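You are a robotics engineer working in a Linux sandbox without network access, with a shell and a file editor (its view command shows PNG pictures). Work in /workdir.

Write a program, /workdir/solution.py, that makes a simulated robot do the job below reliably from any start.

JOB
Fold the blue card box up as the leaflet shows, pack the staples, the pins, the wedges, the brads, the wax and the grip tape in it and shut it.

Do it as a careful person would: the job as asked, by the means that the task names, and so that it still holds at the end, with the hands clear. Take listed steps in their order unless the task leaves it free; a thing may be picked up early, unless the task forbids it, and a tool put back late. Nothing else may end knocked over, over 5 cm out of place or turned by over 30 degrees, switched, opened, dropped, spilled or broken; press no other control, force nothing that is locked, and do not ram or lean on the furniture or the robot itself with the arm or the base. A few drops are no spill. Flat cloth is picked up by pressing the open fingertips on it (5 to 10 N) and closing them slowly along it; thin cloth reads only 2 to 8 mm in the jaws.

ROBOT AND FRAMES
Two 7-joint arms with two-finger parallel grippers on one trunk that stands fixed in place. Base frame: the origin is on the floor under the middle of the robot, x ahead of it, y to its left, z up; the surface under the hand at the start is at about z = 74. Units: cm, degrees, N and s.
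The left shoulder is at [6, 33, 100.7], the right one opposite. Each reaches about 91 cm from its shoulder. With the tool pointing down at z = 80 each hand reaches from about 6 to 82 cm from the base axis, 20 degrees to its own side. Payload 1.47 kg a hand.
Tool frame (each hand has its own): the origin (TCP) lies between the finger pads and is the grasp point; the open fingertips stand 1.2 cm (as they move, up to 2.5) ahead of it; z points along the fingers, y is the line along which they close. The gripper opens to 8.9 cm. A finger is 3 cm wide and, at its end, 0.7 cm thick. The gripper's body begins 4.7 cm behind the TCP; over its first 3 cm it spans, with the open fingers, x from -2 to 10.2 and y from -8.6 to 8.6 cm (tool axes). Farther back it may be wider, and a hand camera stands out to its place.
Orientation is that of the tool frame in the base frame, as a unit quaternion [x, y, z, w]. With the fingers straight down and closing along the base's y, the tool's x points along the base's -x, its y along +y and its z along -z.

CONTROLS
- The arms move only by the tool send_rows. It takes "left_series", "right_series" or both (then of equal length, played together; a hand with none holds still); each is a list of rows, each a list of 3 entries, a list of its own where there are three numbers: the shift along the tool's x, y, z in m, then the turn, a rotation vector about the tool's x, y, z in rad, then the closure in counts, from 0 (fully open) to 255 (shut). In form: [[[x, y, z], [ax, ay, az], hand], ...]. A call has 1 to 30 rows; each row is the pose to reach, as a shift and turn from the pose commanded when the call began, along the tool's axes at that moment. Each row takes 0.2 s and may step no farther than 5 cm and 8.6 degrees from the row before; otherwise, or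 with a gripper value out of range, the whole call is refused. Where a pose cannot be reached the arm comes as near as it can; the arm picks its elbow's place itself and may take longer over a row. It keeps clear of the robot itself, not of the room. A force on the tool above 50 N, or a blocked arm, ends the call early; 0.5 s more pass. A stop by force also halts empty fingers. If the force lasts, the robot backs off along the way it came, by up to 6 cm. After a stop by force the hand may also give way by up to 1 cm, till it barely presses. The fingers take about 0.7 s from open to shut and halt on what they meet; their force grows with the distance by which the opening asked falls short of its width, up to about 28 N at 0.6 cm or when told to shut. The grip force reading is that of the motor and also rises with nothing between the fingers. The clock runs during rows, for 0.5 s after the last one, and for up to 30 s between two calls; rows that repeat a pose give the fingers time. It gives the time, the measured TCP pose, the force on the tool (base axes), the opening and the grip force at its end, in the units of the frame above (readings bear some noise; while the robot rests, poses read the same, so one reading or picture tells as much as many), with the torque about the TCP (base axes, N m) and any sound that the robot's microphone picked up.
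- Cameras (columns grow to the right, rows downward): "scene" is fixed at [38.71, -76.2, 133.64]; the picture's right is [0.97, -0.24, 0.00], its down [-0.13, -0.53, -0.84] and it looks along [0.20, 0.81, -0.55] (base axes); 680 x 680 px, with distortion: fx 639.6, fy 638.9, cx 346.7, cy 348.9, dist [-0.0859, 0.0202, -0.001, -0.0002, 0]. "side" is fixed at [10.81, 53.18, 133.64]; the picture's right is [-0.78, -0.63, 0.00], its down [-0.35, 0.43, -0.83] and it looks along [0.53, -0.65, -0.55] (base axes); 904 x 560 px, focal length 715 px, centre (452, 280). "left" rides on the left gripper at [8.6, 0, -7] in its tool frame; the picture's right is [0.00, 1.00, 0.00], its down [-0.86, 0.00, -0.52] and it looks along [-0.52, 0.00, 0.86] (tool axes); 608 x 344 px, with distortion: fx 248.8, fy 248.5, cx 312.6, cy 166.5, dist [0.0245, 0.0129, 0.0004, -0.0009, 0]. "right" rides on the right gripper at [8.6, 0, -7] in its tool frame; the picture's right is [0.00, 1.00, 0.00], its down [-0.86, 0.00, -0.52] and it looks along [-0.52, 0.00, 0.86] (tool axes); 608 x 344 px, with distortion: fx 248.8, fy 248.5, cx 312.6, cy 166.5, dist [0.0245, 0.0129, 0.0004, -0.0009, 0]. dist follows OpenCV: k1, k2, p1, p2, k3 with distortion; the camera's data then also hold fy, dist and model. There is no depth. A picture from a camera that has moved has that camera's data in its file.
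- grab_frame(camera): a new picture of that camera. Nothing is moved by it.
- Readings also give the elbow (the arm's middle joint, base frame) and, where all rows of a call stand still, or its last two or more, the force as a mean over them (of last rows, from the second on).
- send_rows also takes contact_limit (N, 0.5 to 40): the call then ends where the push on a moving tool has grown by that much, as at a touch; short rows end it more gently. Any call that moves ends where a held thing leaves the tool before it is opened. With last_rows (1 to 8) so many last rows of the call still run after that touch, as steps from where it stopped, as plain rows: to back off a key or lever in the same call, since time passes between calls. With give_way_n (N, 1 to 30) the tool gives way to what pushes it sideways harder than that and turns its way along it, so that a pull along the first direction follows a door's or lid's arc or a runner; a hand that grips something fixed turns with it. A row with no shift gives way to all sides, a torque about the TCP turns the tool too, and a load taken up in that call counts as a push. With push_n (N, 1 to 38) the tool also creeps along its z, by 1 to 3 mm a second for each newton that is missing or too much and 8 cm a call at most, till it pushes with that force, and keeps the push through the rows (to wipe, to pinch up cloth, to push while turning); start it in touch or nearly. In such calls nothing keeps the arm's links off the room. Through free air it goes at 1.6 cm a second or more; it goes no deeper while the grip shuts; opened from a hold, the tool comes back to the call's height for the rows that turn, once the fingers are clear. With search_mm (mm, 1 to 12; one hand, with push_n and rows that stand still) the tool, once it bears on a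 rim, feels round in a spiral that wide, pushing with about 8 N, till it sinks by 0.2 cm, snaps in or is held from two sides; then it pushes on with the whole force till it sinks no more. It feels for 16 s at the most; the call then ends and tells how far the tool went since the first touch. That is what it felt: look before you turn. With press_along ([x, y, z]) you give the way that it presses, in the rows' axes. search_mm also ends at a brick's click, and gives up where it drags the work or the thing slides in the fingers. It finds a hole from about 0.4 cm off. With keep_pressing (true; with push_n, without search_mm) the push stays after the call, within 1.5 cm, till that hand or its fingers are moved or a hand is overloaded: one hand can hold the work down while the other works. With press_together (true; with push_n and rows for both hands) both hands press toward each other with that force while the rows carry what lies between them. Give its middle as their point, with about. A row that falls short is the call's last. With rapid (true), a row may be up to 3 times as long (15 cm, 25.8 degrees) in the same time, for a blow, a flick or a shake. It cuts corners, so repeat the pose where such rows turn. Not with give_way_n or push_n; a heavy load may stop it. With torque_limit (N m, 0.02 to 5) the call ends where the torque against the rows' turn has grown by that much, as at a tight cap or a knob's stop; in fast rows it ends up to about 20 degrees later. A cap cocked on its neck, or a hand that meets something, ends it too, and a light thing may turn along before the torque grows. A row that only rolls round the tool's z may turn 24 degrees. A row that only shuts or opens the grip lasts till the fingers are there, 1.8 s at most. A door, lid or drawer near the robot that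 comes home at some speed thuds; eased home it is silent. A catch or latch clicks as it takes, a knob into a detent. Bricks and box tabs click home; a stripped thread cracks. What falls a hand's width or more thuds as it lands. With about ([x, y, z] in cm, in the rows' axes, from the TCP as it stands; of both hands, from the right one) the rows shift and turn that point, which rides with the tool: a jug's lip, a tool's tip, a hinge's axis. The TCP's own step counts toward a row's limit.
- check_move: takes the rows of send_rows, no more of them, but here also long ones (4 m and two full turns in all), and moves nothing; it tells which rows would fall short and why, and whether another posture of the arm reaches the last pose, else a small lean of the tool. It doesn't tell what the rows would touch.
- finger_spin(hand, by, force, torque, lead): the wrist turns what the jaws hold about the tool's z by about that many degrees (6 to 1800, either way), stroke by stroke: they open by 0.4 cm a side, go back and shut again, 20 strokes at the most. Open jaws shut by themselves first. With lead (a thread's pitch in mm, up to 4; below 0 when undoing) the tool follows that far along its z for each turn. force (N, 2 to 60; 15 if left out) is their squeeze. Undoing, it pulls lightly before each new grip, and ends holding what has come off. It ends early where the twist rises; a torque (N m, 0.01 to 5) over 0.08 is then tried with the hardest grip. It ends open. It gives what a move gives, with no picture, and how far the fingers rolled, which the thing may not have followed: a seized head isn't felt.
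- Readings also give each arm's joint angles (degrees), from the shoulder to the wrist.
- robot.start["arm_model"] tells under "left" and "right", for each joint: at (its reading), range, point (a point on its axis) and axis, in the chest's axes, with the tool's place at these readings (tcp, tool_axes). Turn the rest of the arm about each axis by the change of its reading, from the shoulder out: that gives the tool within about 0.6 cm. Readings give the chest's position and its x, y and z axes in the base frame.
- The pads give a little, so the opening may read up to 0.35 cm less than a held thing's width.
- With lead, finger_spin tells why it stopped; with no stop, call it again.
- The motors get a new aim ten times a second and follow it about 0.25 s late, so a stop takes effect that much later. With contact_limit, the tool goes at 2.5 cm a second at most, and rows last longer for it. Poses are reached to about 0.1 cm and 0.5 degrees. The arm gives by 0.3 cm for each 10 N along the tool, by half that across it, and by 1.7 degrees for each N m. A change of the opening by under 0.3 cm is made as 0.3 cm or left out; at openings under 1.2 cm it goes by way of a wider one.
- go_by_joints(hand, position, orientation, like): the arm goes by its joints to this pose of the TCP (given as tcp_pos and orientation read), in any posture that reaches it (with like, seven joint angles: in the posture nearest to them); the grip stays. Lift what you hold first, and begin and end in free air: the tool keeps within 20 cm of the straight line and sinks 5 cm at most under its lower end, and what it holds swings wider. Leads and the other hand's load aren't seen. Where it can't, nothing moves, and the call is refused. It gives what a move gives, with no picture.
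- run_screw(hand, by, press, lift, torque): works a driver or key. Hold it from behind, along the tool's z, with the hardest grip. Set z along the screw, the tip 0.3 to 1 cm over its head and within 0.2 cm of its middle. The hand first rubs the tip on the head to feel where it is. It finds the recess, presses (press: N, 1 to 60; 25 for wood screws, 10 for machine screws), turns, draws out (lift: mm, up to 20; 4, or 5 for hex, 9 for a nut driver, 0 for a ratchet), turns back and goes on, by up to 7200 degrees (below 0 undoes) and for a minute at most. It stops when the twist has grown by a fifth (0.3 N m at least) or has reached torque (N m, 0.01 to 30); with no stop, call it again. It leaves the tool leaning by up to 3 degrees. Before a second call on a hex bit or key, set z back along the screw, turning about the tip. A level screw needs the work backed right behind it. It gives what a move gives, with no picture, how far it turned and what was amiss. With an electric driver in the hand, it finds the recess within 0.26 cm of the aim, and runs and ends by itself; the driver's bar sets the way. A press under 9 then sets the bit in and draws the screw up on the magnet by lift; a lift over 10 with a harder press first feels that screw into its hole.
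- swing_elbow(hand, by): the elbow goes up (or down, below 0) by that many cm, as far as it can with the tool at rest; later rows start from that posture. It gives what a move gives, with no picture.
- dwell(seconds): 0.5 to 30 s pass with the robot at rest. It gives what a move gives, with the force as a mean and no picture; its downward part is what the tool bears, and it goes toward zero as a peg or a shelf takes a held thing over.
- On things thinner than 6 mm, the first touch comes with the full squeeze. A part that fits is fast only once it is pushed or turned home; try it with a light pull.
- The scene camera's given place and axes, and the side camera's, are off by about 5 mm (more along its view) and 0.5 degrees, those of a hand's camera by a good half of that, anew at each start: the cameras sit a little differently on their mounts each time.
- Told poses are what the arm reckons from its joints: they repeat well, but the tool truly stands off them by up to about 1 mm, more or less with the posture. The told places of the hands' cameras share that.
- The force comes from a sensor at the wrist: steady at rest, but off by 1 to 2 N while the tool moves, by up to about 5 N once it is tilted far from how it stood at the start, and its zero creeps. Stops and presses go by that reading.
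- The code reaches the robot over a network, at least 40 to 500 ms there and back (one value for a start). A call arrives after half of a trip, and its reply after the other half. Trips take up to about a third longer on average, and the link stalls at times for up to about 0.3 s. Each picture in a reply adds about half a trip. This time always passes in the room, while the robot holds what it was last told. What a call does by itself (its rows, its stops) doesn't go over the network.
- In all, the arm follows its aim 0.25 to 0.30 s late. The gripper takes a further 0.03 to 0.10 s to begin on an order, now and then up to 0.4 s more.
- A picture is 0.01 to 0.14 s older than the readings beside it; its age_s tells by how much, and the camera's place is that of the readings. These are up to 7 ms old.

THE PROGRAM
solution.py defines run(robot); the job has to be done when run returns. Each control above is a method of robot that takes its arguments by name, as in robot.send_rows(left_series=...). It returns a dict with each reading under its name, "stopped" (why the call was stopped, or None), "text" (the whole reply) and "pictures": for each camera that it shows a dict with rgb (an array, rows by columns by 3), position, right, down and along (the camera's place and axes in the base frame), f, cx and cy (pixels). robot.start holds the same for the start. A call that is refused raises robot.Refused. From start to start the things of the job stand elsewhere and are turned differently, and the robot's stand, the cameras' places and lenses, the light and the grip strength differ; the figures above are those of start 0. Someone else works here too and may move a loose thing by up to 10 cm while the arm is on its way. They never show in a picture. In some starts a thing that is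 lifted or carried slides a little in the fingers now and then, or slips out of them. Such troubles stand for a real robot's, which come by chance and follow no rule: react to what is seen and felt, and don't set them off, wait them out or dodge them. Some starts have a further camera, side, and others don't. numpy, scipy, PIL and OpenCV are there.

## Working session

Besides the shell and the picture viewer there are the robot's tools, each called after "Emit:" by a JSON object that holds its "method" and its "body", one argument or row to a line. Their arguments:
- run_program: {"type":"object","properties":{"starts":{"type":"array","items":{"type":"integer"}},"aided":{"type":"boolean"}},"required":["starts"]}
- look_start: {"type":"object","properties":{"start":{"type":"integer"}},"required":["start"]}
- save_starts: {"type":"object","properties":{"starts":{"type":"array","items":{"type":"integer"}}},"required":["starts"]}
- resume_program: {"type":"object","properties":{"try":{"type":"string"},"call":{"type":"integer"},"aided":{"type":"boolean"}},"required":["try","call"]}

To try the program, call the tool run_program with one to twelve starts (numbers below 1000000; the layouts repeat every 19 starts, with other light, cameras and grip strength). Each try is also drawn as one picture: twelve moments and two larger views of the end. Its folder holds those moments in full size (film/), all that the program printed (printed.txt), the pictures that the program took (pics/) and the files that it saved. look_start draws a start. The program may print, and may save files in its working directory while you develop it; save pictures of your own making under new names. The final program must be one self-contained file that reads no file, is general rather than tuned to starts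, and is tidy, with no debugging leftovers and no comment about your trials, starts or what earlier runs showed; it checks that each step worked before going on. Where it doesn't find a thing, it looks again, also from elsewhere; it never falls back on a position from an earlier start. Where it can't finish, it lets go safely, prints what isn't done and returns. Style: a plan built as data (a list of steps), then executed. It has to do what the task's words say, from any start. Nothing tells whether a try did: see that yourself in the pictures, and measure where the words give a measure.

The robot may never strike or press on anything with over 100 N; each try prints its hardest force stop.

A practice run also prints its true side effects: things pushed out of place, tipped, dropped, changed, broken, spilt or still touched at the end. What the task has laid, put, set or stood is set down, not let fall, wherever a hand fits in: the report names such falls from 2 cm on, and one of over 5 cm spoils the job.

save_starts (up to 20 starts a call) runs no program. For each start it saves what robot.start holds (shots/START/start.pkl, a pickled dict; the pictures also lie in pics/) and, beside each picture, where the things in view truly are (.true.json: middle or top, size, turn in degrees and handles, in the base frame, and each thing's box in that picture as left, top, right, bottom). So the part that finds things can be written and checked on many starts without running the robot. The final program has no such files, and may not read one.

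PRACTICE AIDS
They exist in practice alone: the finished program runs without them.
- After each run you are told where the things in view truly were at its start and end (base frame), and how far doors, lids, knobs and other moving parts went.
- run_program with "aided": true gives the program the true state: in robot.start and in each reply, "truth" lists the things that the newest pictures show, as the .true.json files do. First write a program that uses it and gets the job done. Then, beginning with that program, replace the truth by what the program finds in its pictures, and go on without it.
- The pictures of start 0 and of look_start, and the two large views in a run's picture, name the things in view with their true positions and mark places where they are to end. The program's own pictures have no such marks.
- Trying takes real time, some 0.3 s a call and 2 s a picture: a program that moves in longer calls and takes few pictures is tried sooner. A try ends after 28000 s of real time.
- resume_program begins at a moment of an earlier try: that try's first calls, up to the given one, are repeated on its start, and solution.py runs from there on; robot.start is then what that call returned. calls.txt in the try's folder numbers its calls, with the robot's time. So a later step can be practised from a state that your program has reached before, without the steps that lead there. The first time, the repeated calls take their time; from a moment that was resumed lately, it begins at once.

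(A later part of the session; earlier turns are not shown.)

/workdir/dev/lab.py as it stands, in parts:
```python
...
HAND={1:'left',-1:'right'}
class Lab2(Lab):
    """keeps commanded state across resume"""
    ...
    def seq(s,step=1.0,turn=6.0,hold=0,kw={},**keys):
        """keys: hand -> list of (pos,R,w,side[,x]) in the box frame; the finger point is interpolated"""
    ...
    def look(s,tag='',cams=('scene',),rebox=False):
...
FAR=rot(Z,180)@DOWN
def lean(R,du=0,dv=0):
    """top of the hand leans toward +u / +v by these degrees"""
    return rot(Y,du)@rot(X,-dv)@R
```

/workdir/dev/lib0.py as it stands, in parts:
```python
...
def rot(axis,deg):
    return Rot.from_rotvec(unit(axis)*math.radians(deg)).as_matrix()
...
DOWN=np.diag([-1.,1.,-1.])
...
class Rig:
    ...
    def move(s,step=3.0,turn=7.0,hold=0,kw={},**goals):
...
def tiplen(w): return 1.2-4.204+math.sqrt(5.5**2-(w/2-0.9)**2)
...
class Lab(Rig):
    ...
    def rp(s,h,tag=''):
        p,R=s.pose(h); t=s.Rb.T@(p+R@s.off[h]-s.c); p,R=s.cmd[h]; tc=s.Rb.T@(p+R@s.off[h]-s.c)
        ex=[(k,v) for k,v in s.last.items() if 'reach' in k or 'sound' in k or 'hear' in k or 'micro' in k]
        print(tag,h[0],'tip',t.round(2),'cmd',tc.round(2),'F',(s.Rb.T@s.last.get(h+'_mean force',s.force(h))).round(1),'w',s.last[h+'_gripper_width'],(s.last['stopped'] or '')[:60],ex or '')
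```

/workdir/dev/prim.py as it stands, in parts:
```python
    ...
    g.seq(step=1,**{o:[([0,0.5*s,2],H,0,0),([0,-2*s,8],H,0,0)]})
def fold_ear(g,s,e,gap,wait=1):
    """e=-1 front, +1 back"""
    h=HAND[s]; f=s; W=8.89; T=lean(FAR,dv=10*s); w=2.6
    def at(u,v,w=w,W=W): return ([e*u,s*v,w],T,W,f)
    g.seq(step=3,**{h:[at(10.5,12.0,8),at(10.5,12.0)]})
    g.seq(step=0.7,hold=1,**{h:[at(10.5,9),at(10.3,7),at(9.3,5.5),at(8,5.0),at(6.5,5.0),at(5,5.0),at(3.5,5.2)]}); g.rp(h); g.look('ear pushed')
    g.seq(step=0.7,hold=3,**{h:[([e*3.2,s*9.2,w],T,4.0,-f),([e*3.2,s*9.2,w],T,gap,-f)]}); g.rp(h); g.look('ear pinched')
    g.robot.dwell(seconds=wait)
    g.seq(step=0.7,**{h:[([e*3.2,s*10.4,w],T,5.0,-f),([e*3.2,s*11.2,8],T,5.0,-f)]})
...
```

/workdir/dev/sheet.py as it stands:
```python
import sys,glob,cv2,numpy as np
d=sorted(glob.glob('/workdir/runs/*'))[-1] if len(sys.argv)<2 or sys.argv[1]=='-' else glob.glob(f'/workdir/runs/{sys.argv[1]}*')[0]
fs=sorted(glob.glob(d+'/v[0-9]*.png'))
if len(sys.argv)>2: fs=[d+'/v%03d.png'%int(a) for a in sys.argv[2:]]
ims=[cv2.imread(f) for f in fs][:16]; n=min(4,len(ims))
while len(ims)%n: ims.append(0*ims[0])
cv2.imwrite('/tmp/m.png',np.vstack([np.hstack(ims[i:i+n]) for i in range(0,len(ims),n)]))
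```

View /tmp/m.png

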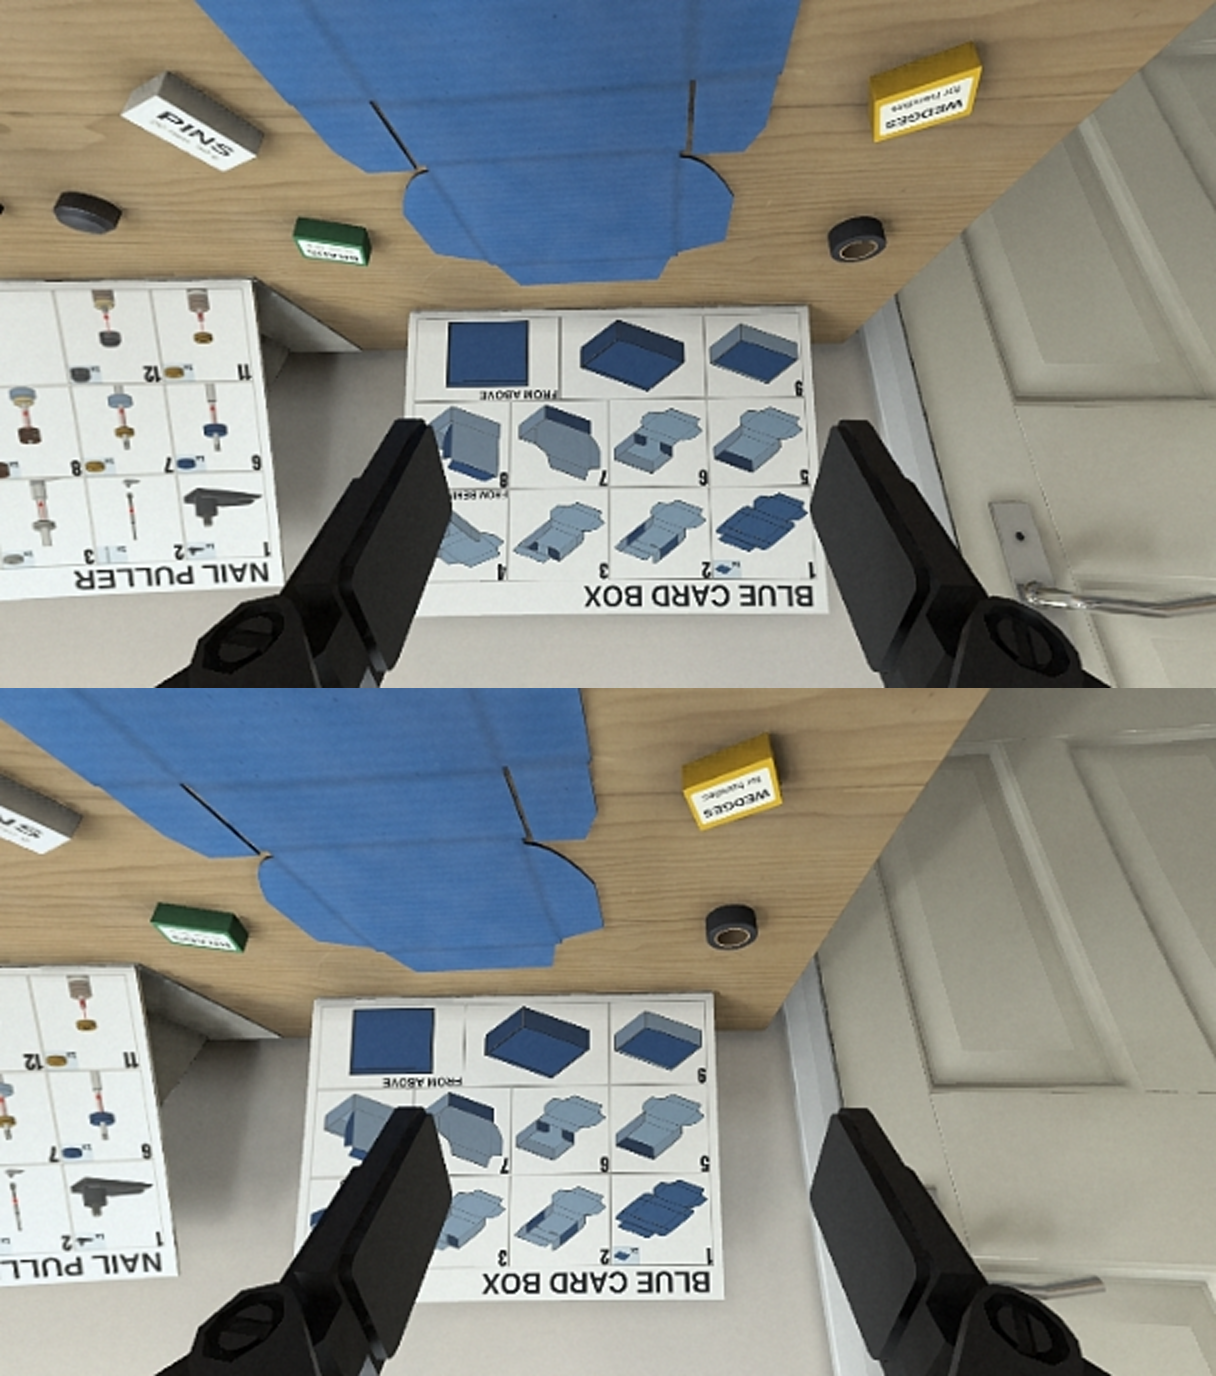

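View /workdir/runs/014_start17/film.png

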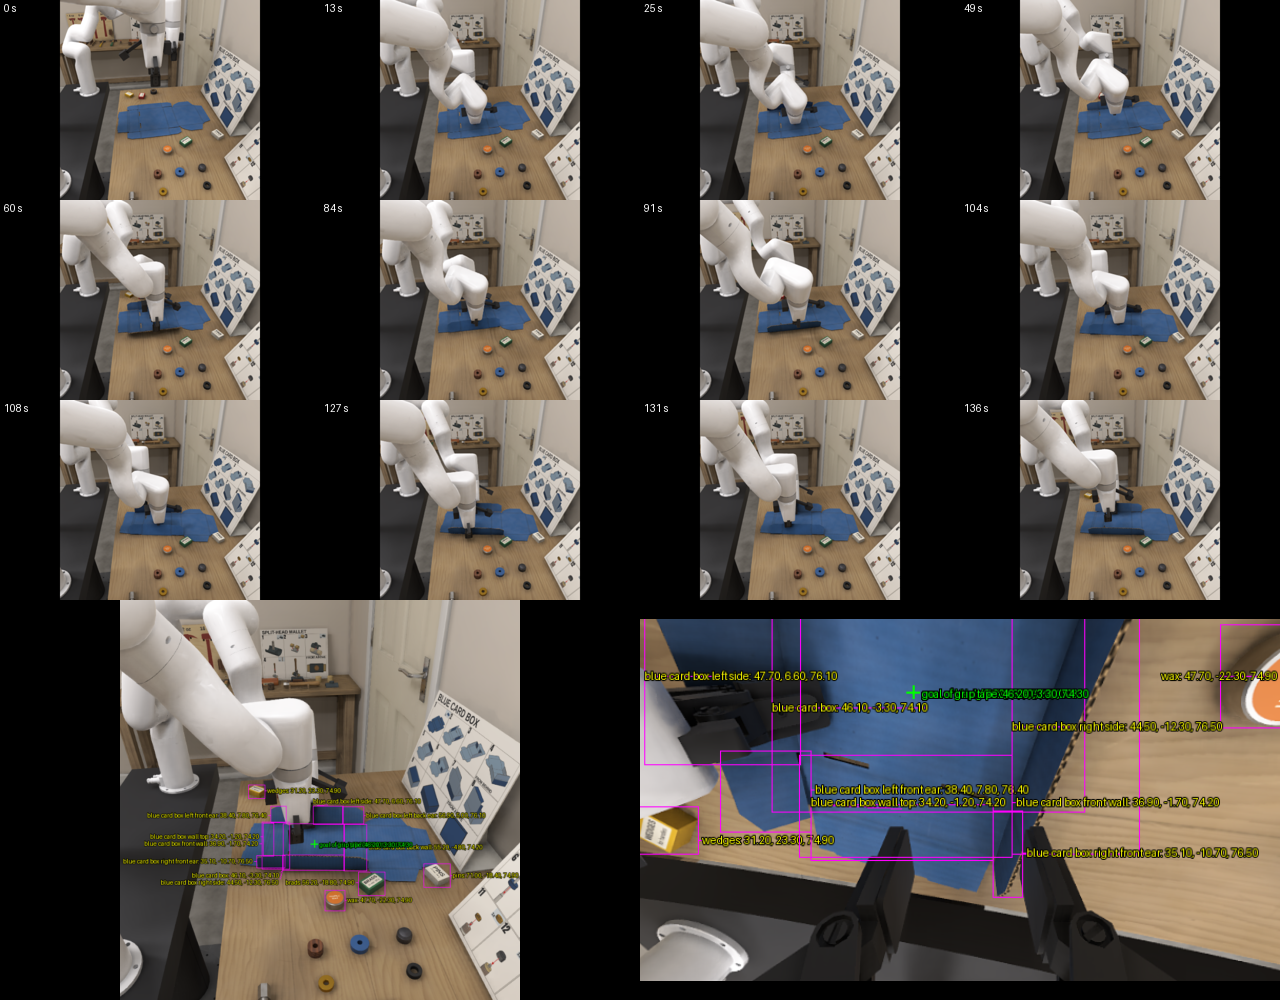

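```bash
cd /workdir/dev; cat > geo.py <<'EOF'
# offline clearance checker (box frame)
exec(open('/workdir/dev/lib0.py').read()); exec(open('/workdir/dev/lab.py').read())
def sym(pts): return pts+[(u,-v) for u,v in pts[::-1]]
def mir(pts,s): return [(u,s*v) for u,v in pts]
PAN={'base':(None,None,None,sym([(-6.9,8.65),(6.9,8.65)])),
 'fw':('base',(-6.9,0),Y,sym([(-11.7,8.6),(-6.9,8.6)])),
 'wt':('fw',(-11.7,0),Y,sym([(-12.33,8.3),(-11.7,8.3)])),
 'iw':('wt',(-12.33,0),Y,sym([(-16.8,2.9),(-17.15,2.9),(-17.15,6.4),(-16.8,6.4),(-16.8,8.05),(-12.33,8.05)])),
 'bw':('base',(6.9,0),-Y,sym([(6.9,8.6),(11.7,8.6)])),
 'lid':('bw',(11.7,0),-Y,sym([(11.7,8.15),(24.45,8.15)])),
 'tuck':('lid',(24.45,0),-Y,sym([(24.45,7.6),(28.3,6.5)]))}
for s,n in((1,'l'),(-1,'r')):
    PAN[n+'s']=('base',(0,8.65*s),X*s,mir([(-6.6,8.65),(-6.6,13.35),(6.6,13.35),(6.6,8.65)],s))
    PAN[n+'fe']=(n+'s',(-6.6,0),Y,mir([(-6.6,8.9),(-12.45,8.9),(-12.45,12.1),(-10.5,13.15),(-6.6,13.15)],s))
    PAN[n+'be']=(n+'s',(6.6,0),-Y,mir([(6.6,8.9),(12.05,8.9),(12.05,12.1),(10.1,13.15),(6.6,13.15)],s))
    PAN[n+'w']=('lid',(0,8.15*s),X*s,mir([(12.4,8.15),(12.7,9.7),(13.7,10.95),(15.1,11.8),(16.7,12.1),(22.2,12.1),(23.6,8.15)],s))
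def panels(ang):
    out={}
    for n,(par,piv,ax,poly) in PAN.items():
        if par is None: out[n]=(np.eye(3),np.array([0,0,.15])); continue
        R0,t0=out[par]; a=ang.get(n,ang.get(n[1:],0)); R=rot(ax,a); p=np.array([*piv,0.])
        out[n]=(R0@R,t0+R0@(p-R@p))
    return out
def pdist(P,R,t,poly):
    q=(P-t)@R; A=np.array(poly,float); B=np.roll(A,-1,0); d=B-A
    k=np.clip(((q[:,None,:2]-A)*d).sum(-1)/((d*d).sum(-1)+1e-9),0,1); e=np.linalg.norm(q[:,None,:2]-A-k[...,None]*d,axis=-1).min(1)
    y=q[:,1,None]; c=((A[:,1]>y)!=(B[:,1]>y))&(q[:,0,None]<A[:,0]+(y-A[:,1])*d[:,0]/(d[:,1]+1e-12)); e[c.sum(1)%2==1]=0
    z=np.abs(q[:,2])-.15
    return np.where(e>0,np.hypot(e,np.maximum(z,0)),z)
def prism(poly,x0,x1,h=0.3):
    pts=[]; poly=np.array(poly,float)
    for a,b in zip(poly,np.roll(poly,-1,0)):
        for t in np.linspace(0,1,int(np.linalg.norm(b-a)/h)+2):
            for x in np.linspace(x0,x1,int((x1-x0)/h)+2): pts.append([x,*(a+(b-a)*t)])
    c=poly.mean(0)
    for a in poly:
        for t in(.2,.4,.6,.8): pts+=[[x0,*(a+(c-a)*t)],[x1,*(a+(c-a)*t)]]
    return np.array(pts)
def gripper(w):
    t=tiplen(w); y=w/2; e=5+3.6*w/8.89; G={}
    for s,n in((1,'+'),(-1,'-')):
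        G['pad'+n]=prism([(s*y,t),(s*(y+.6),t),(s*(y+1.25),t-.9),(s*(y+1.25),t-3.8),(s*y,t-3.8)],-1.5,1.5)
        G['link'+n]=prism([(s*(y+.3),t-3.8),(s*(y+1.6),t-3.8),(s*e,t-5.4),(s*e,t-6.2),(s*5,-7),(s*1,-5)],-1.6,1.6,.4)
    G['body']=prism([(-5,-4.6),(5,-4.6),(5,-16),(-5,-16)],-3.6,3.6,.6)
    G['black']=prism([(-2.5,-8),(2.5,-8),(2.5,-11.5),(-2.5,-11.5)],-5.5,-3.2,.6)
    G['cam']=np.vstack([prism([(-2.2,-6.3),(2.2,-6.3),(2.2,-9.5),(-2.2,-9.5)],7,10,.6),np.linspace([8.5,0,-9],[4,0,-15],12)])
    a=np.linspace(0,6.28,30); G['wrist']=np.array([[5*np.cos(b),5*np.sin(b),z] for b in a for z in np.arange(-16,-30,-1.)])
    return G
def place(pos,R,w,side=0,x=0):
    p=np.array(pos,float)-R@[x,side*w/2,tiplen(w)]
    return {n:P@R.T+p for n,P in gripper(w).items()}
def check(tag,ang,*hands,lim=1.0):
    from scipy.spatial import cKDTree
    T=panels(ang); Gs=[place(*h) for h in hands]; out=[]
    for i,G in enumerate(Gs):
        for n,P in G.items():
            if P[:,2].min()<(lim if n[:3]=='pad' else 2.5): out.append(f'{i}{n}/table {P[:,2].min():.1f}')
            for m,(R,t) in T.items():
                d=pdist(P,R,t,PAN[m][3]).min()
                if d<lim: out.append(f'{i}{n}/{m} {d:.1f}')
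    if len(Gs)==2:
        best=min((cKDTree(P).query(Q)[0].min(),n,m) for n,P in Gs[0].items() for m,Q in Gs[1].items()); out.append('hands %.1f %s %s'%best)
    print(tag,' | '.join(out))
SIDE={1:rot(Z,-90)@DOWN,-1:rot(Z,90)@DOWN}   # camera on the left / right
EOF
python3 - <<'EOF'
exec(open('/workdir/dev/geo.py').read())
print(SIDE[1],FAR)
A={'s':78}
T=lean(FAR,dv=10)
for H in [([8.5,-1.5,0.3],lean(FAR,du=10),6,0),([9.5,-1.5,0.3],lean(FAR,du=0),6,0),([5,-1.5,0.3],lean(FAR,du=15),6,0)]:
  for k in [([-10.5,12,2.6],T,8.89,1),([-8,5,2.6],T,8.89,1),([-3.5,5.2,2.6],T,8.89,1),([-3.2,9.2,2.6],T,1.5,-1)]:
    check('',A,k,H)
EOF
```

```text
[[-0.  1.  0.]
 [ 1.  0.  0.]
 [ 0.  0. -1.]] [[ 1. -0.  0.]
 [-0. -1.  0.]
 [ 0.  0. -1.]]
 0pad-/table 1.0 | 1pad+/table 0.0 | 1pad+/base 0.3 | 1pad+/bw -0.1 | 1pad-/table 0.0 | 1pad-/base 0.3 | 1pad-/bw -0.1 | hands 13.1 cam link-
 0pad-/table 1.0 | 1pad+/table 0.0 | 1pad+/base 0.3 | 1pad+/bw -0.1 | 1pad-/table 0.0 | 1pad-/base 0.3 | 1pad-/bw -0.1 | hands 6.7 cam body
 0pad-/table 1.0 | 1pad+/table 0.0 | 1pad+/base 0.3 | 1pad+/bw -0.1 | 1pad-/table 0.0 | 1pad-/base 0.3 | 1pad-/bw -0.1 | hands 4.3 cam link-
 0pad-/ls -0.1 | 1pad+/table 0.0 | 1pad+/base 0.3 | 1pad+/bw -0.1 | 1pad-/table 0.0 | 1pad-/base 0.3 | 1pad-/bw -0.1 | hands 4.3 cam body
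 0pad-/table 1.0 | 1pad+/table 0.3 | 1pad+/bw -0.0 | 1pad+/lid 0.7 | 1pad-/table 0.3 | 1pad-/bw -0.0 | 1pad-/lid 0.7 | hands 13.1 cam link-
 0pad-/table 1.0 | 1pad+/table 0.3 | 1pad+/bw -0.0 | 1pad+/lid 0.7 | 1pad-/table 0.3 | 1pad-/bw -0.0 | 1pad-/lid 0.7 | hands 6.4 cam body
 0pad-/table 1.0 | 1pad+/table 0.3 | 1pad+/bw -0.0 | 1pad+/lid 0.7 | 1pad-/table 0.3 | 1pad-/bw -0.0 | 1pad-/lid 0.7 | hands 4.4 cam link-
 0pad-/ls -0.1 | 1pad+/table 0.3 | 1pad+/bw -0.0 | 1pad+/lid 0.7 | 1pad-/table 0.3 | 1pad-/bw -0.0 | 1pad-/lid 0.7 | hands 4.3 cam body
 0pad-/table 1.0 | 1pad+/table -0.1 | 1pad+/base -0.1 | 1pad+/bw 0.3 | 1link+/rs 0.9 | 1link+/rbe 0.7 | 1pad-/table -0.1 | 1pad-/base -0.1 | 1pad-/bw 0.3 | hands 11.5 cam link-
 0pad-/table 1.0 | 1pad+/table -0.1 | 1pad+/base -0.1 | 1pad+/bw 0.3 | 1link+/rs 0.9 | 1link+/rbe 0.7 | 1pad-/table -0.1 | 1pad-/base -0.1 | 1pad-/bw 0.3 | hands 4.9 cam link-
 0pad-/table 1.0 | 1pad+/table -0.1 | 1pad+/base -0.1 | 1pad+/bw 0.3 | 1link+/rs 0.9 | 1link+/rbe 0.7 | 1pad-/table -0.1 | 1pad-/base -0.1 | 1pad-/bw 0.3 | hands 3.9 body body
 0pad-/ls -0.1 | 1pad+/table -0.1 | 1pad+/base -0.1 | 1pad+/bw 0.3 | 1link+/rs 0.9 | 1link+/rbe 0.7 | 1pad-/table -0.1 | 1pad-/base -0.1 | 1pad-/bw 0.3 | hands 3.7 body body
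```

```bash
cd /workdir/dev; python3 - <<'EOF'
exec(open('/workdir/dev/geo.py').read())
S=SIDE[1]; L=lambda a:lean(S,du=-a)
H=([5,-0.5,0.55],lean(FAR,du=15),6,0)
def c(tag,ang,k): check(tag,dict(s=78,fe=88,**ang),k,H,lim=0.6)
c('lift',{},([-16.8,0,0.1],L(6),5,-1))
c('lift',dict(fw=30,iw=10,wt=10),([-15,0,5],L(6),5,-1))
c('under',dict(fw=22,iw=5,wt=5),([-15.5,0,2],L(20),3,1))
c('p45',dict(fw=45,iw=5,wt=5),([-13.2,0,4.5],L(25),3,1))
c('p70',dict(fw=70,iw=5,wt=5),([-10.2,0,6.8],L(25),3,1))
c('k1',dict(fw=90,iw=5,wt=5),([-7.6,0,7.6],L(20),4,1))
c('k2',dict(fw=90,iw=25,wt=25),([-5.5,0,7.0],L(25),4,1))
c('k3',dict(fw=90,iw=40,wt=40),([-4,0,6.0],L(25),3.8,1))
c('k4',dict(fw=90,iw=55,wt=55),([-3.7,0,4.5],L(15),3.6,1))
c('k5',dict(fw=90,iw=70,wt=70),([-3.7,0,2.5],L(0),3.4,1))
c('k6',dict(fw=90,iw=90,wt=90),([-6.1,0,1.5],L(0),.95,1))
EOF
```

```text
lift 0pad+/fw 0.3 | 0pad+/wt 0.3 | 0pad+/iw 0.6 | 0pad-/table 0.0 | 0pad-/iw -0.1 | 1pad+/table 0.2 | 1pad+/base -0.1 | 1pad+/bw 0.4 | 1pad-/table 0.2 | 1pad-/base -0.1 | 1pad-/bw 0.4 | hands 11.2 link+ black
lift 1pad+/table 0.2 | 1pad+/base -0.1 | 1pad+/bw 0.4 | 1pad-/table 0.2 | 1pad-/base -0.1 | 1pad-/bw 0.4 | hands 8.4 link+ black
under 0pad+/iw -0.1 | 1pad+/table 0.2 | 1pad+/base -0.1 | 1pad+/bw 0.4 | 1pad-/table 0.2 | 1pad-/base -0.1 | 1pad-/bw 0.4 | hands 15.5 link+ black
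p45 0pad+/iw -0.1 | 1pad+/table 0.2 | 1pad+/base -0.1 | 1pad+/bw 0.4 | 1pad-/table 0.2 | 1pad-/base -0.1 | 1pad-/bw 0.4 | hands 13.5 link+ black
p70 0pad+/iw 0.1 | 1pad+/table 0.2 | 1pad+/base -0.1 | 1pad+/bw 0.4 | 1pad-/table 0.2 | 1pad-/base -0.1 | 1pad-/bw 0.4 | hands 10.7 link+ black
k1 0pad+/iw 0.3 | 1pad+/table 0.2 | 1pad+/base -0.1 | 1pad+/bw 0.4 | 1pad-/table 0.2 | 1pad-/base -0.1 | 1pad-/bw 0.4 | hands 7.8 link+ black
k2 0pad+/iw 0.1 | 1pad+/table 0.2 | 1pad+/base -0.1 | 1pad+/bw 0.4 | 1pad-/table 0.2 | 1pad-/base -0.1 | 1pad-/bw 0.4 | hands 6.2 link+ black
k3 0pad+/iw -0.0 | 0pad-/fw 0.4 | 1pad+/table 0.2 | 1pad+/base -0.1 | 1pad+/bw 0.4 | 1pad-/table 0.2 | 1pad-/base -0.1 | 1pad-/bw 0.4 | hands 4.5 link+ black
k4 0pad+/iw 0.0 | 0pad-/fw 0.1 | 0pad-/wt 0.6 | 1pad+/table 0.2 | 1pad+/base -0.1 | 1pad+/bw 0.4 | 1pad-/table 0.2 | 1pad-/base -0.1 | 1pad-/bw 0.4 | hands 3.0 link+ black
k5 0pad+/iw 0.1 | 0pad-/fw 0.0 | 0pad-/wt 0.2 | 1pad+/table 0.2 | 1pad+/base -0.1 | 1pad+/bw 0.4 | 1pad-/table 0.2 | 1pad-/base -0.1 | 1pad-/bw 0.4 | hands 2.3 link+ body
k6 0pad+/wt 0.2 | 0pad+/iw 0.0 | 0link+/wt 0.5 | 0link+/iw 0.5 | 0pad-/fw -0.0 | 0pad-/wt 0.1 | 0link-/fw 0.5 | 0link-/wt 0.5 | 1pad+/table 0.2 | 1pad+/base -0.1 | 1pad+/bw 0.4 | 1pad-/table 0.2 | 1pad-/base -0.1 | 1pad-/bw 0.4 | hands 3.9 body black
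```

```bash
cd /workdir/dev; python3 - <<'EOF'
s=open('prim.py').read()
i=s.index('def fold_ear')
s=s[:i]+'''SIDE={1:rot(Z,-90)@DOWN,-1:rot(Z,90)@DOWN}
def fold_ear(g,s,e,gap,wait=1):
    """e=-1 front, +1 back"""
    h=HAND[s]; f=s; W=6.5; T=FAR; w=2.5
    def at(u,v,w=w,W=W): return ([e*u,s*v,w],T,W,f)
    g.seq(step=3,**{h:[at(10.5,12.0,9),at(10.5,12.0)]})
    g.seq(step=0.7,hold=1,**{h:[at(10.5,9),at(10.3,7),at(9.3,5.5),at(8,4.8),at(6.5,4.6),at(5,4.6),at(3.6,4.8)]}); g.rp(h); g.look('ear pushed')
    g.seq(step=0.5,hold=3,**{h:[([e*3.4,s*9.4,w],T,4.2,-f),([e*3.4,s*8.8,w],T,gap,-f)]}); g.rp(h); g.look('ear pinched')
    g.robot.dwell(seconds=wait)
    g.seq(step=0.7,**{h:[([e*3.4,s*10.4,w],T,5.0,-f),([e*3.4,s*10.4,9],T,5.0,-f)]})
def hold_base(g,o,u,v,R,force=22,W=6):
    g.seq(step=3,**{o:[([u,v,10],R,W,0),([u,v,1.5],R,W,0)]})
    g.seq(step=0.3,hold=1,**{o:[([u,v,0.45-force/25],R,W,0)]}); g.rp(o)
def let_go(g,o,dv=0):
    p,R=g.cmd[o]; g.move(step=1,**{o:(p+[0,0,2],R)}); g.move(**{o:(p+[0,0,10],R)})
def fold_front(g,s):
    h=HAND[s]; S=SIDE[s]; L=lambda a:lean(S,du=-a); B=s; F=-s
    g.seq(step=3,**{h:[([-12,4*s,12],FAR,5,0),([-18,0,10],L(6),5,F),([-18,0,1.2],L(6),5,F)]})
    g.seq(step=0.3,hold=1,**{h:[([-18,0,-0.1],L(6),5,F)]})
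    g.seq(step=0.3,hold=2,**{h:[([-16.25,0,-0.1],L(6),5,F)]}); g.rp(h)
    def arc(a,r): a=math.radians(a); return ([-6.9-r*math.cos(a),0,0.05+r*math.sin(a)],L(6),5,F)
    g.seq(hold=1,**{h:[arc(a,9.35-0.3*a/30) for a in np.linspace(0,30,12)]}); g.rp(h); g.look('lifted')
    g.seq(hold=1,step=0.6,**{h:[arc(35,8.7),arc(42,8.2),arc(50,7.8)]}); g.rp(h); g.look('lifted')
    g.seq(**{h:[arc(45,9),arc(35,11),arc(30,13),([-19.5,0,7],L(20),3,B),([-19,0,1.7],L(20),3,B)]}); g.look('rest')
    g.seq(hold=1,step=0.7,**{h:[([-15.5,0,2],L(20),3,B),([-13.2,0,4.5],L(25),3,B),([-10.2,0,6.8],L(25),3,B),([-7.6,0,7.6],L(20),4,B)]}); g.rp(h); g.look('up')
    g.seq(hold=1,step=0.5,**{h:[([-5.5,0,7.0],L(25),4,B),([-4,0,6.0],L(25),3.8,B)]}); g.rp(h); g.look('k3')
    g.seq(hold=1,step=0.5,**{h:[([-3.7,0,4.5],L(15),3.6,B),([-3.7,0,2.5],L(0),3.4,B),([-3.7,0,1.8],L(0),3.4,B)]}); g.rp(h); g.look('k5')
    g.seq(hold=1,step=0.5,**{h:[([-7.1,0,1.6],L(0),2.6,F),([-7.1,0,1.5],L(0),1.8,F)]}); g.rp(h)
    g.seq(hold=4,step=0.5,**{h:[([-6.6,0,1.4],L(0),0,0)]}); g.rp(h); g.look('pinched'); print(g.last['text'])
    g.seq(hold=2,step=0.5,**{h:[([-6.6,0,1.6],L(0),4,0)]}); g.look('opened')
    g.seq(step=2,**{h:[([-6.6,0,12],L(0),4,0)]})
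'''
open('prim.py','w').write(s)
EOF
cat > e10.py <<'EOF'
def run(robot):
    g=Lab2(robot,'014_start17')
    g.seq(step=3,left=[([0,4,12],FAR,0,0),([-4,14,12],FAR,6,0)],right=[([0,-13,12],FAR,5,0)])
    hold_base(g,'right',9.3,-1.5,FAR)
    fold_ear(g,1,-1,1.6); g.look('left ear')
    let_go(g,'right')
    g.seq(step=3,left=[([0,14,12],FAR,6,0)],right=[([-4,-14,12],FAR,6,0)])
    hold_base(g,'left',9.3,1.5,FAR)
    fold_ear(g,-1,-1,2.2); g.look('right ear',('scene','side'))
EOF
bash mk e10.py
```

```text
(no output)
```

Emit:
{"method": "resume_program", "body": {
  "try": "014_start17",
  "call": 21,
  "aided": true
}}

```text
start 17: the program ran to its end; ended at 139 s after 25 calls; force stops 0; side effects: spares box is still touched; spares box back is still touched; picture: runs/015_start17/film.png
truly, at the start (base frame, cm): blue card box middle [43.6, 0.2, 74.1], turned -88.0 degrees; staples middle [39.2, 21.8, 74.9], turned -104.0 degrees; blue card box inside top [43.8, 0.2, 74.3], turned -88.0 degrees; pins middle [71.4, -16.6, 74.9], turned -67.0 degrees; wedges middle [31.6, 24.2, 74.9], turned -45.0 degrees; brads middle [56.2, -18.8, 74.9], turned 31.0 degrees; wax middle [47.7, -22.3, 74.9], turned -1.0 degrees; grip tape middle [46.8, 25.9, 74.9], turned -151.0 degrees; blue card box left back ear middle [52.5, 11.5, 74.1], turned to 0.0 degrees (shut 90.0, open 0.0); blue card box left lid wing middle [61.7, 10.8, 74.1], turned to 0.0 degrees (shut 90.0, open 0.0); blue card box right side middle [44.0, -10.9, 74.1], turned to 0.0 degrees (shut 90.0, open 0.0); blue card box left side middle [43.3, 11.3, 74.1], turned to 0.0 degrees (shut 90.0, open 0.0); blue card box right front ear middle [34.5, -11.2, 74.1], turned to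 -0.0 degrees (shut 90.0, open 0.0); blue card box right back ear middle [53.2, -10.6, 74.1], turned to 0.0 degrees (shut 90.0, open 0.0); blue card box lid middle [61.7, 0.8, 74.1], turned to -0.0 degrees (shut 90.0, open 0.0); blue card box back wall middle [52.9, 0.5, 74.1], turned to -0.0 degrees (shut 90.0, open 0.0)
truly, at the end (base frame, cm): blue card box middle [45.5, -0.2, 74.1], turned -89.0 degrees; staples middle [39.2, 21.8, 74.9], turned -104.0 degrees; blue card box inside top [45.7, -0.2, 74.3], turned -89.0 degrees; pins middle [71.4, -16.6, 74.9], turned -67.0 degrees; wedges middle [31.6, 24.2, 74.9], turned -45.0 degrees; brads middle [56.2, -18.8, 74.9], turned 31.0 degrees; wax middle [47.7, -22.3, 74.9], turned -1.0 degrees; grip tape middle [46.8, 25.9, 74.9], turned -151.0 degrees; blue card box back wall middle [54.8, 0.0, 74.1], turned to 0.1 degrees (shut 90.0, open 0.0); blue card box left back ear middle [54.6, 9.2, 76.5], turned to -1.3 degrees (shut 90.0, open 0.0); blue card box right front ear middle [38.7, -6.8, 77.3], turned to 82.3 degrees (shut 90.0, open 0.0); blue card box right side middle [45.7, -9.5, 76.5], turned to 73.7 degrees (shut 90.0, open 0.0); blue card box left side middle [45.4, 9.0, 76.5], turned to 78.0 degrees (shut 90.0, open 0.0); blue card box lid middle [63.6, 0.1, 74.2], turned to -0.0 degrees (shut 90.0, open 0.0); blue card box right back ear middle [54.9, -9.3, 76.4], turned to 0.1 degrees (shut 90.0, open 0.0); blue card box left lid wing middle [63.8, 10.1, 74.2], turned to 0.3 degrees (shut 90.0, open 0.0)
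truly, parts that move: blue card box left back ear turns from 90 (shut) to 0 (open) degrees: 0 at the start, -1.3 to 0 on the way, -1.3 at the end; blue card box left lid wing turns from 90 (shut) to 0 (open) degrees: 0 at the start, 0 to 0.3 on the way, 0.3 at the end; blue card box right side turns from 90 (shut) to 0 (open) degrees: 0 at the start, 0 to 131.5 on the way, 73.7 at the end; blue card box left side turns from 90 (shut) to 0 (open) degrees: 0 at the start, 0 to 131.6 on the way, 78 at the end; blue card box right front ear turns from 90 (shut) to 0 (open) degrees: -0 at the start, -0 to 146.8 on the way, 82.3 at the end; blue card box right back ear turns from 90 (shut) to 0 (open) degrees: 0 at the start, 0 to 0.1 on the way, 0.1 at the end; blue card box lid turns from 90 (shut) to 0 (open) degrees: -0 at the start, -0 to -0 on the way, -0 at the end; blue card box back wall turns from 90 (shut) to 0 (open) degrees: -0 at the start, -0 to 0.8 on the way, 0.1 at the end
resumed 90.3 90.3
 r tip [ 9.39 -1.41  0.28] cmd [ 9.3  -1.5  -0.43] F [-3.3 -2.5 12. ] w 5.92  
 l tip [-3.61  4.72  2.66] cmd [-3.6  4.8  2.5] F [-2.4  1.2  3.1] w 6.59  
[1] ear pushed t=105 bw=1 fw=-3 lbe=-1 lfe=9 ls=112 rs=78 (array([ 1.8, -0.8]), 0, 1)
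 l tip [-3.34  8.79  2.61] cmd [-3.4  8.8  2.5] F [-0.2  0.4  2.1] w 2.8  
[2] ear pinched t=108 lbe=-1 lfe=9 ls=87 rs=78 (array([ 1.7, -0.8]), 0, 0)
[3] left ear t=113 lbe=-1 lfe=9 ls=78 rs=78 (array([ 1.7, -0.8]), 1, 0)
 l tip [9.38 1.39 0.28] cmd [ 9.3   1.5  -0.43] F [-4.   2.3 12.8] w 6.12  
 r tip [-3.59 -4.82  2.48] cmd [-3.6 -4.8  2.5] F [-0.2  0.  -0.2] w 6.36  
[4] ear pushed t=130 lbe=-1 ls=78 rfe=122 rs=82 (array([ 1.6, -0.9]), 0, 0)
 r tip [-3.54 -8.94  2.45] cmd [-3.4 -8.8  2.5] F [-1.4 -3.1 -0.4] w 2.32  
[5] ear pinched t=133 bw=1 lbe=-1 ls=78 rfe=147 rs=93 (array([ 1.7, -0.5]), -1, 1)
[7] right ear t=139 lbe=-1 ls=78 rfe=82 rs=74 (array([ 1.7, -0.5]), -1, 0)
```

```bash
cd /workdir/dev; python3 - <<'EOF'
s=open('prim.py').read()
i=s.index('def fold_ear'); j=s.index('def hold_base')
s=s[:i]+'''def fold_ear(g,s,e,deg=152,wait=1):
    """e=-1 front, +1 back"""
    h=HAND[s]; f=s; T=FAR; w=1.1; gap=(5.85 if e<0 else 5.45)*math.sin(math.radians(deg))+0.3
    def at(u,v,out,w=w): return ([e*u,s*v,w],T,out-v,f)
    g.seq(step=3,**{h:[at(12.4,11.5,13,10),at(12.4,11.5,13)]})
    g.seq(step=0.6,**{h:[at(12.4,9.9,11.5),at(11.9,7.5,11),at(10.3,5.9,10.5),at(8.1,4.8,10.5),at(6.5,4.7,10.3),at(5,4.7,9.2),at(2.2,4.9,8.9)]},hold=1); g.rp(h); g.look('ear pushed')
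    g.seq(step=0.5,hold=3,**{h:[at(2.2,8.85-gap,8.85)]}); g.rp(h); g.look('ear pinched')
    g.robot.dwell(seconds=wait)
    g.seq(step=0.7,**{h:[at(3,4.5,10),at(4.5,2,10),at(4.5,2,10,3)]}); g.seq(step=2,**{h:[at(4.5,2,10,11)]})
'''+s[j:]
s=s.replace('0.45-force/25','0.3-force/17')
open('prim.py','w').write(s)
EOF
cat > e10.py <<'EOF'
def run(robot):
    g=Lab2(robot,'014_start17')
    g.seq(step=3,left=[([0,4,12],FAR,0,0),([-4,14,12],FAR,6,0)],right=[([0,-13,12],FAR,5,0)])
    hold_base(g,'right',9.3,-3,FAR,20)
    fold_ear(g,1,-1); g.look('left ear')
    g.seq(step=3,left=[([-4,14,12],FAR,6,0)])
    let_go(g,'right')
    g.seq(step=3,left=[([0,14,12],FAR,6,0)],right=[([-4,-14,12],FAR,6,0)])
    hold_base(g,'left',9.3,3,FAR,20)
    fold_ear(g,-1,-1); g.look('right ear',('scene','side'))
    g.seq(step=3,right=[([-4,-14,12],FAR,6,0)])
    let_go(g,'left'); g.look('',rebox=True)
    g.seq(step=3,left=[([-4,14,12],FAR,6,0)])
    hold_base(g,'right',5,-0.5,lean(FAR,du=15),20)
    fold_front(g,1); g.look('done',('scene','side'))
EOF
bash mk e10.py
```

```text
(no output)
```

Emit:
{"method": "resume_program", "body": {
  "try": "014_start17",
  "call": 21,
  "aided": true
}}

```text
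start 17: the program ran to its end; ended at 196 s after 58 calls; force stops 0; side effects: spares box is still touched; picture: runs/016_start17/film.png
truly, at the start (base frame, cm): blue card box middle [43.6, 0.2, 74.1], turned -88.0 degrees; staples middle [39.2, 21.8, 74.9], turned -104.0 degrees; blue card box inside top [43.8, 0.2, 74.3], turned -88.0 degrees; pins middle [71.4, -16.6, 74.9], turned -67.0 degrees; wedges middle [31.6, 24.2, 74.9], turned -45.0 degrees; brads middle [56.2, -18.8, 74.9], turned 31.0 degrees; wax middle [47.7, -22.3, 74.9], turned -1.0 degrees; grip tape middle [46.8, 25.9, 74.9], turned -151.0 degrees; blue card box left back ear middle [52.5, 11.5, 74.1], turned to 0.0 degrees (shut 90.0, open 0.0); blue card box left lid wing middle [61.7, 10.8, 74.1], turned to 0.0 degrees (shut 90.0, open 0.0); blue card box right side middle [44.0, -10.9, 74.1], turned to 0.0 degrees (shut 90.0, open 0.0); blue card box left side middle [43.3, 11.3, 74.1], turned to 0.0 degrees (shut 90.0, open 0.0); blue card box right front ear middle [34.5, -11.2, 74.1], turned to -0.0 degrees (shut 90.0, open 0.0); blue card box right back ear middle [53.2, -10.6, 74.1], turned to 0.0 degrees (shut 90.0, open 0.0); blue card box lid middle [61.7, 0.8, 74.1], turned to -0.0 degrees (shut 90.0, open 0.0); blue card box back wall middle [52.9, 0.5, 74.1], turned to -0.0 degrees (shut 90.0, open 0.0)
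truly, at the end (base frame, cm): blue card box middle [44.7, 0.5, 74.1], turned -88.0 degrees; staples middle [39.2, 21.8, 74.9], turned -104.0 degrees; blue card box inside top [44.8, 0.5, 74.3], turned -88.0 degrees; pins middle [71.4, -16.6, 74.9], turned -67.0 degrees; wedges middle [31.6, 24.2, 74.9], turned -45.0 degrees; brads middle [56.2, -18.8, 74.9], turned 31.0 degrees; wax middle [47.7, -22.3, 74.9], turned -1.0 degrees; grip tape middle [46.8, 25.9, 74.9], turned -151.0 degrees; blue card box back wall middle [54.0, 0.8, 74.1], turned to 0.3 degrees (shut 90.0, open 0.0); blue card box right back ear middle [54.2, -8.3, 76.5], turned to 0.1 degrees (shut 90.0, open 0.0); blue card box left back ear middle [53.6, 9.9, 76.5], turned to 0.0 degrees (shut 90.0, open 0.0); blue card box right side middle [45.0, -8.7, 76.5], turned to 78.2 degrees (shut 90.0, open 0.0); blue card box left side middle [44.4, 9.6, 76.5], turned to 78.2 degrees (shut 90.0, open 0.0); blue card box lid middle [62.8, 1.1, 74.2], turned to -0.2 degrees (shut 90.0, open 0.0); blue card box right front ear middle [38.1, -6.0, 77.1], turned to 86.5 degrees (shut 90.0, open 0.0); blue card box left front ear middle [37.7, 6.5, 77.1], turned to 86.8 degrees (shut 90.0, open 0.0)
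truly, parts that move: blue card box left back ear turns from 90 (shut) to 0 (open) degrees: 0 at the start, 0 to 0 on the way, 0 at the end; blue card box left lid wing turns from 90 (shut) to 0 (open) degrees: 0 at the start, 0 to 0.1 on the way, 0.1 at the end; blue card box right side turns from 90 (shut) to 0 (open) degrees: 0 at the start, 0 to 90.3 on the way, 78.2 at the end; blue card box left side turns from 90 (shut) to 0 (open) degrees: 0 at the start, 0 to 90.7 on the way, 78.2 at the end; blue card box right front ear turns from 90 (shut) to 0 (open) degrees: -0 at the start, -0 to 152.7 on the way, 86.5 at the end; blue card box right back ear turns from 90 (shut) to 0 (open) degrees: 0 at the start, 0 to 0.1 on the way, 0.1 at the end; blue card box lid turns from 90 (shut) to 0 (open) degrees: -0 at the start, -0.2 to -0 on the way, -0.2 at the end; blue card box back wall turns from 90 (shut) to 0 (open) degrees: -0 at the start, -0 to 0.3 on the way, 0.3 at the end
] ear pinched t=136 ls=78 rfe=153 rs=90 (array([ 0.3, -0. ]), 0, 0)
[7] right ear t=143 ls=78 rfe=87 rs=78 (array([ 0.3, -0. ]), 0, 0)
   !! 145.7 [] stopped in row 2 (left hand): the held thing left the tool; the commanded pose is now the measured one
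[8]  t=147 ls=78 rfe=87 rs=78 (array([ 0.3, -0. ]), 0, 0)
 r tip [ 5.24 -0.33  0.52] cmd [ 5.   -0.5  -0.88] F [-8.7 -5.  26. ] w 6.29  
 l tip [-16.51  -0.08   0.05] cmd [-16.25  -0.    -0.1 ] F [-5.4  0.8  4.7] w 5.17  
 l tip [-15.07  -0.04   4.52] cmd [-14.74  -0.     4.58] F [-5.2  0.4  0.5] w 5.17  
[9] lifted t=169 fw=15 iw=11 lfe=87 rfe=87 wt=13 (array([0.5, 0.2]), 0, 0)
 l tip [-11.95  -0.05   6.07] cmd [-11.91   0.     6.03] F [-0.1  0.5  0. ] w 5.04  
[10] lifted t=172 iw=-1 lfe=87 rfe=86 wt=7 (array([0.5, 0.2]), 0, 0)
[11] rest t=177 iw=-1 ls=78 rs=78 wt=7 (array([0.5, 0.3]), 0, 0)
 l tip [-7.63 -0.    7.67] cmd [-7.6 -0.   7.6] F [-0.2  0.1 -0.1] w 4.0  
[12] up t=182 iw=-1 lfe=87 rfe=86 wt=7 (array([0.5, 0.3]), 0, 0)
 l tip [-4.01 -0.03  5.99] cmd [-4. -0.  6.] F [-0.3  0.1 -0.1] w 3.68  
[13] k3 t=185 iw=-1 lfe=87 rfe=86 wt=7 (array([0.5, 0.3]), 0, 0)
 l tip [-3.74 -0.02  1.85] cmd [-3.7 -0.   1.8] F [0.1 0.5 0.2] w 3.4  
[14] k5 t=188 iw=-1 lfe=87 rfe=86 wt=7 (array([0.6, 0.3]), 0, 0)
 l tip [-7.12 -0.    1.51] cmd [-7.1 -0.   1.5] F [-0.2  0.3 -0.1] w 1.88  
 l tip [-6.67 -0.03  1.41] cmd [-6.6  0.   1.4] F [-0.1  0.2  0.1] w 0.0  
[15] pinched t=192 iw=-1 lfe=87 rfe=86 wt=7 (array([0.6, 0.3]), 0, 0)
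time: 191.8
left_tcp_pos: [37.43, -0.06, 77.83]
left_orientation: [0.695, 0.719, 0.001, 0.001]
left_contact_force: [-0.2, 0.2, 0.0]
left_mean force: [-0.13, 0.18, 0.07]
left_torque: [-0.03, -0.03, -0.01]
left_gripper_width: 0.0
left_finger_force: 22.1
left_joint angles: [-88.9, -22.8, 136.1, 130.5, 27.3, 35.6, 118.7]
left_elbow: [9.41, 18.08, 126.2]
right_tcp_pos: [50.24, 0.18, 76.54]
right_orientation: [0.993, 0.013, -0.119, 0.002]
right_contact_force: [-1.2, -2.0, 22.1]
right_mean force: [-1.26, -2.07, 22.26]
right_torque: [-0.25, -0.18, -0.06]
right_gripper_width: 6.2
right_finger_force: 7.6
right_joint angles: [24.1, 40.0, 12.4, 94.3, -0.7, 58.0, 33.3]
right_elbow: [26.3, -22.71, 119.88]
left joints allow a turn about the tool's z of: [310.0, -80.0]
chest position: [-0.03, 0.01, 100.69]
chest axes: [[1.0, 0.0, 0.0004], [0.0, 1.0, 0.0], [-0.0004, 0.0, 1.0]]
[16] opened t=193 iw=-1 lfe=87 rfe=86 wt=7 (array([0.6, 0.3]), 0, 0)
[18] done t=196 lfe=87 ls=78 rfe=86 rs=78 (array([0.6, 0.3]), 0, 0)
```

```bash
cd /workdir/dev; python3 sheet.py - 8 9 10 11 12 13 14 15 16 17 18 19; head -c 2500 $(ls -d ../runs/* | tail -1)/printed.txt
```

```text
resumed 90.3 90.3
 r tip [ 9.41 -2.85  0.24] cmd [ 9.3  -3.   -0.88] F [-5.6 -3.  19.1] w 6.03  
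 l tip [-2.15  4.92  1.12] cmd [-2.2  4.9  1.1] F [-0.5  0.7  0. ] w 4.0  
[1] ear pushed t=107 lfe=142 ls=89 rs=78 (array([0.2, 0.1]), 0, 0)
 l tip [-2.21  5.88  1.14] cmd [-2.2  5.8  1.1] F [0.3 2.3 0.5] w 2.88  
[2] ear pinched t=109 lfe=154 ls=91 rs=78 (array([0.2, 0.1]), 0, 0)
[3] left ear t=115 lfe=87 ls=78 rs=78 (array([0.2, 0.1]), 0, 0)
 l tip [9.42 2.82 0.22] cmd [ 9.3   3.   -0.88] F [-5.7  3.4 18.7] w 6.2  
 r tip [-2.21 -4.9   1.14] cmd [-2.2 -4.9  1.1] F [ 0.   0.  -0.3] w 4.0  
[4] ear pushed t=134 ls=78 rfe=142 rs=89 (array([ 0.3, -0. ]), 0, 0)
 r tip [-2.18 -5.81  1.12] cmd [-2.2 -5.8  1.1] F [ 1.2 -0.9 -0.4] w 3.04  
[5] ear pinched t=136 ls=78 rfe=153 rs=90 (array([ 0.3, -0. ]), 0, 0)
[7] right ear t=143 ls=78 rfe=87 rs=78 (array([ 0.3, -0. ]), 0, 0)
   !! 145.7 [] stopped in row 2 (left hand): the held thing left the tool; the commanded pose is now the measured one
[8]  t=147 ls=78 rfe=87 rs=78 (array([ 0.3, -0. ]), 0, 0)
 r tip [ 5.24 -0.33  0.52] cmd [ 5.   -0.5  -0.88] F [-8.7 -5.  26. ] w 6.29  
 l tip [-16.51  -0.08   0.05] cmd [-16.25  -0.    -0.1 ] F [-5.4  0.8  4.7] w 5.17  
 l tip [-15.07  -0.04   4.52] cmd [-14.74  -0.     4.58] F [-5.2  0.4  0.5] w 5.17  
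[9] lifted t=169 fw=15 iw=11 lfe=87 rfe=87 wt=13 (array([0.5, 0.2]), 0, 0)
 l tip [-11.95  -0.05   6.07] cmd [-11.91   0.     6.03] F [-0.1  0.5  0. ] w 5.04  
[10] lifted t=172 iw=-1 lfe=87 rfe=86 wt=7 (array([0.5, 0.2]), 0, 0)
[11] rest t=177 iw=-1 ls=78 rs=78 wt=7 (array([0.5, 0.3]), 0, 0)
 l tip [-7.63 -0.    7.67] cmd [-7.6 -0.   7.6] F [-0.2  0.1 -0.1] w 4.0  
[12] up t=182 iw=-1 lfe=87 rfe=86 wt=7 (array([0.5, 0.3]), 0, 0)
 l tip [-4.01 -0.03  5.99] cmd [-4. -0.  6.] F [-0.3  0.1 -0.1] w 3.68  
[13] k3 t=185 iw=-1 lfe=87 rfe=86 wt=7 (array([0.5, 0.3]), 0, 0)
 l tip [-3.74 -0.02  1.85] cmd [-3.7 -0.   1.8] F [0.1 0.5 0.2] w 3.4  
[14] k5 t=188 iw=-1 lfe=87 rfe=86 wt=7 (array([0.6, 0.3]), 0, 0)
 l tip [-7.12 -0.    1.51] cmd [-7.1 -0.   1.5] F [-0.2  0.3 -0.1] w 1.88  
 l tip [-6.67 -0.03  1.41] cmd [-6.6  0.   1.4] F [-0.1  0.2  0.1] w 0.0  
[15] pinched t=192 iw=-1 lfe=87 rfe=86 wt=7 (array([0.6, 0.3]), 0, 0)
time: 191.8
left_tcp_pos: [37.43, -0.06, 77.83]
left_orientation: [0.695, 0.719, 0.001, 0.001]
left_contact_force: [-0.2, 0.2, 0.0]
left_mean force: [-0.13, 0.18, 0.07]
left_torque: [-0.03, -0.03, -0.01]
left_gripper_width: 0.0
left_finger_force: 22.1
left_joint angles[ WARN:0@0.045] global loadsave.cpp:275 findDecoder imread_('/workdir/runs/016_start17/v019.png'): can't open/read file: check file path/integrity
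Traceback (most recent call last):
  File "/workdir/dev/sheet.py", line 7, in <module>
    cv2.imwrite('/tmp/m.png',np.vstack([np.hstack(ims[i:i+n]) for i in range(0,len(ims),n)]))
                                        ~~~~~~~~~^^^^^^^^^^^^
ValueError: all the input arrays must have same number of dimensions, but the array at index 0 has 3 dimension(s) and the array at index 3 has 1 dimension(s)
```

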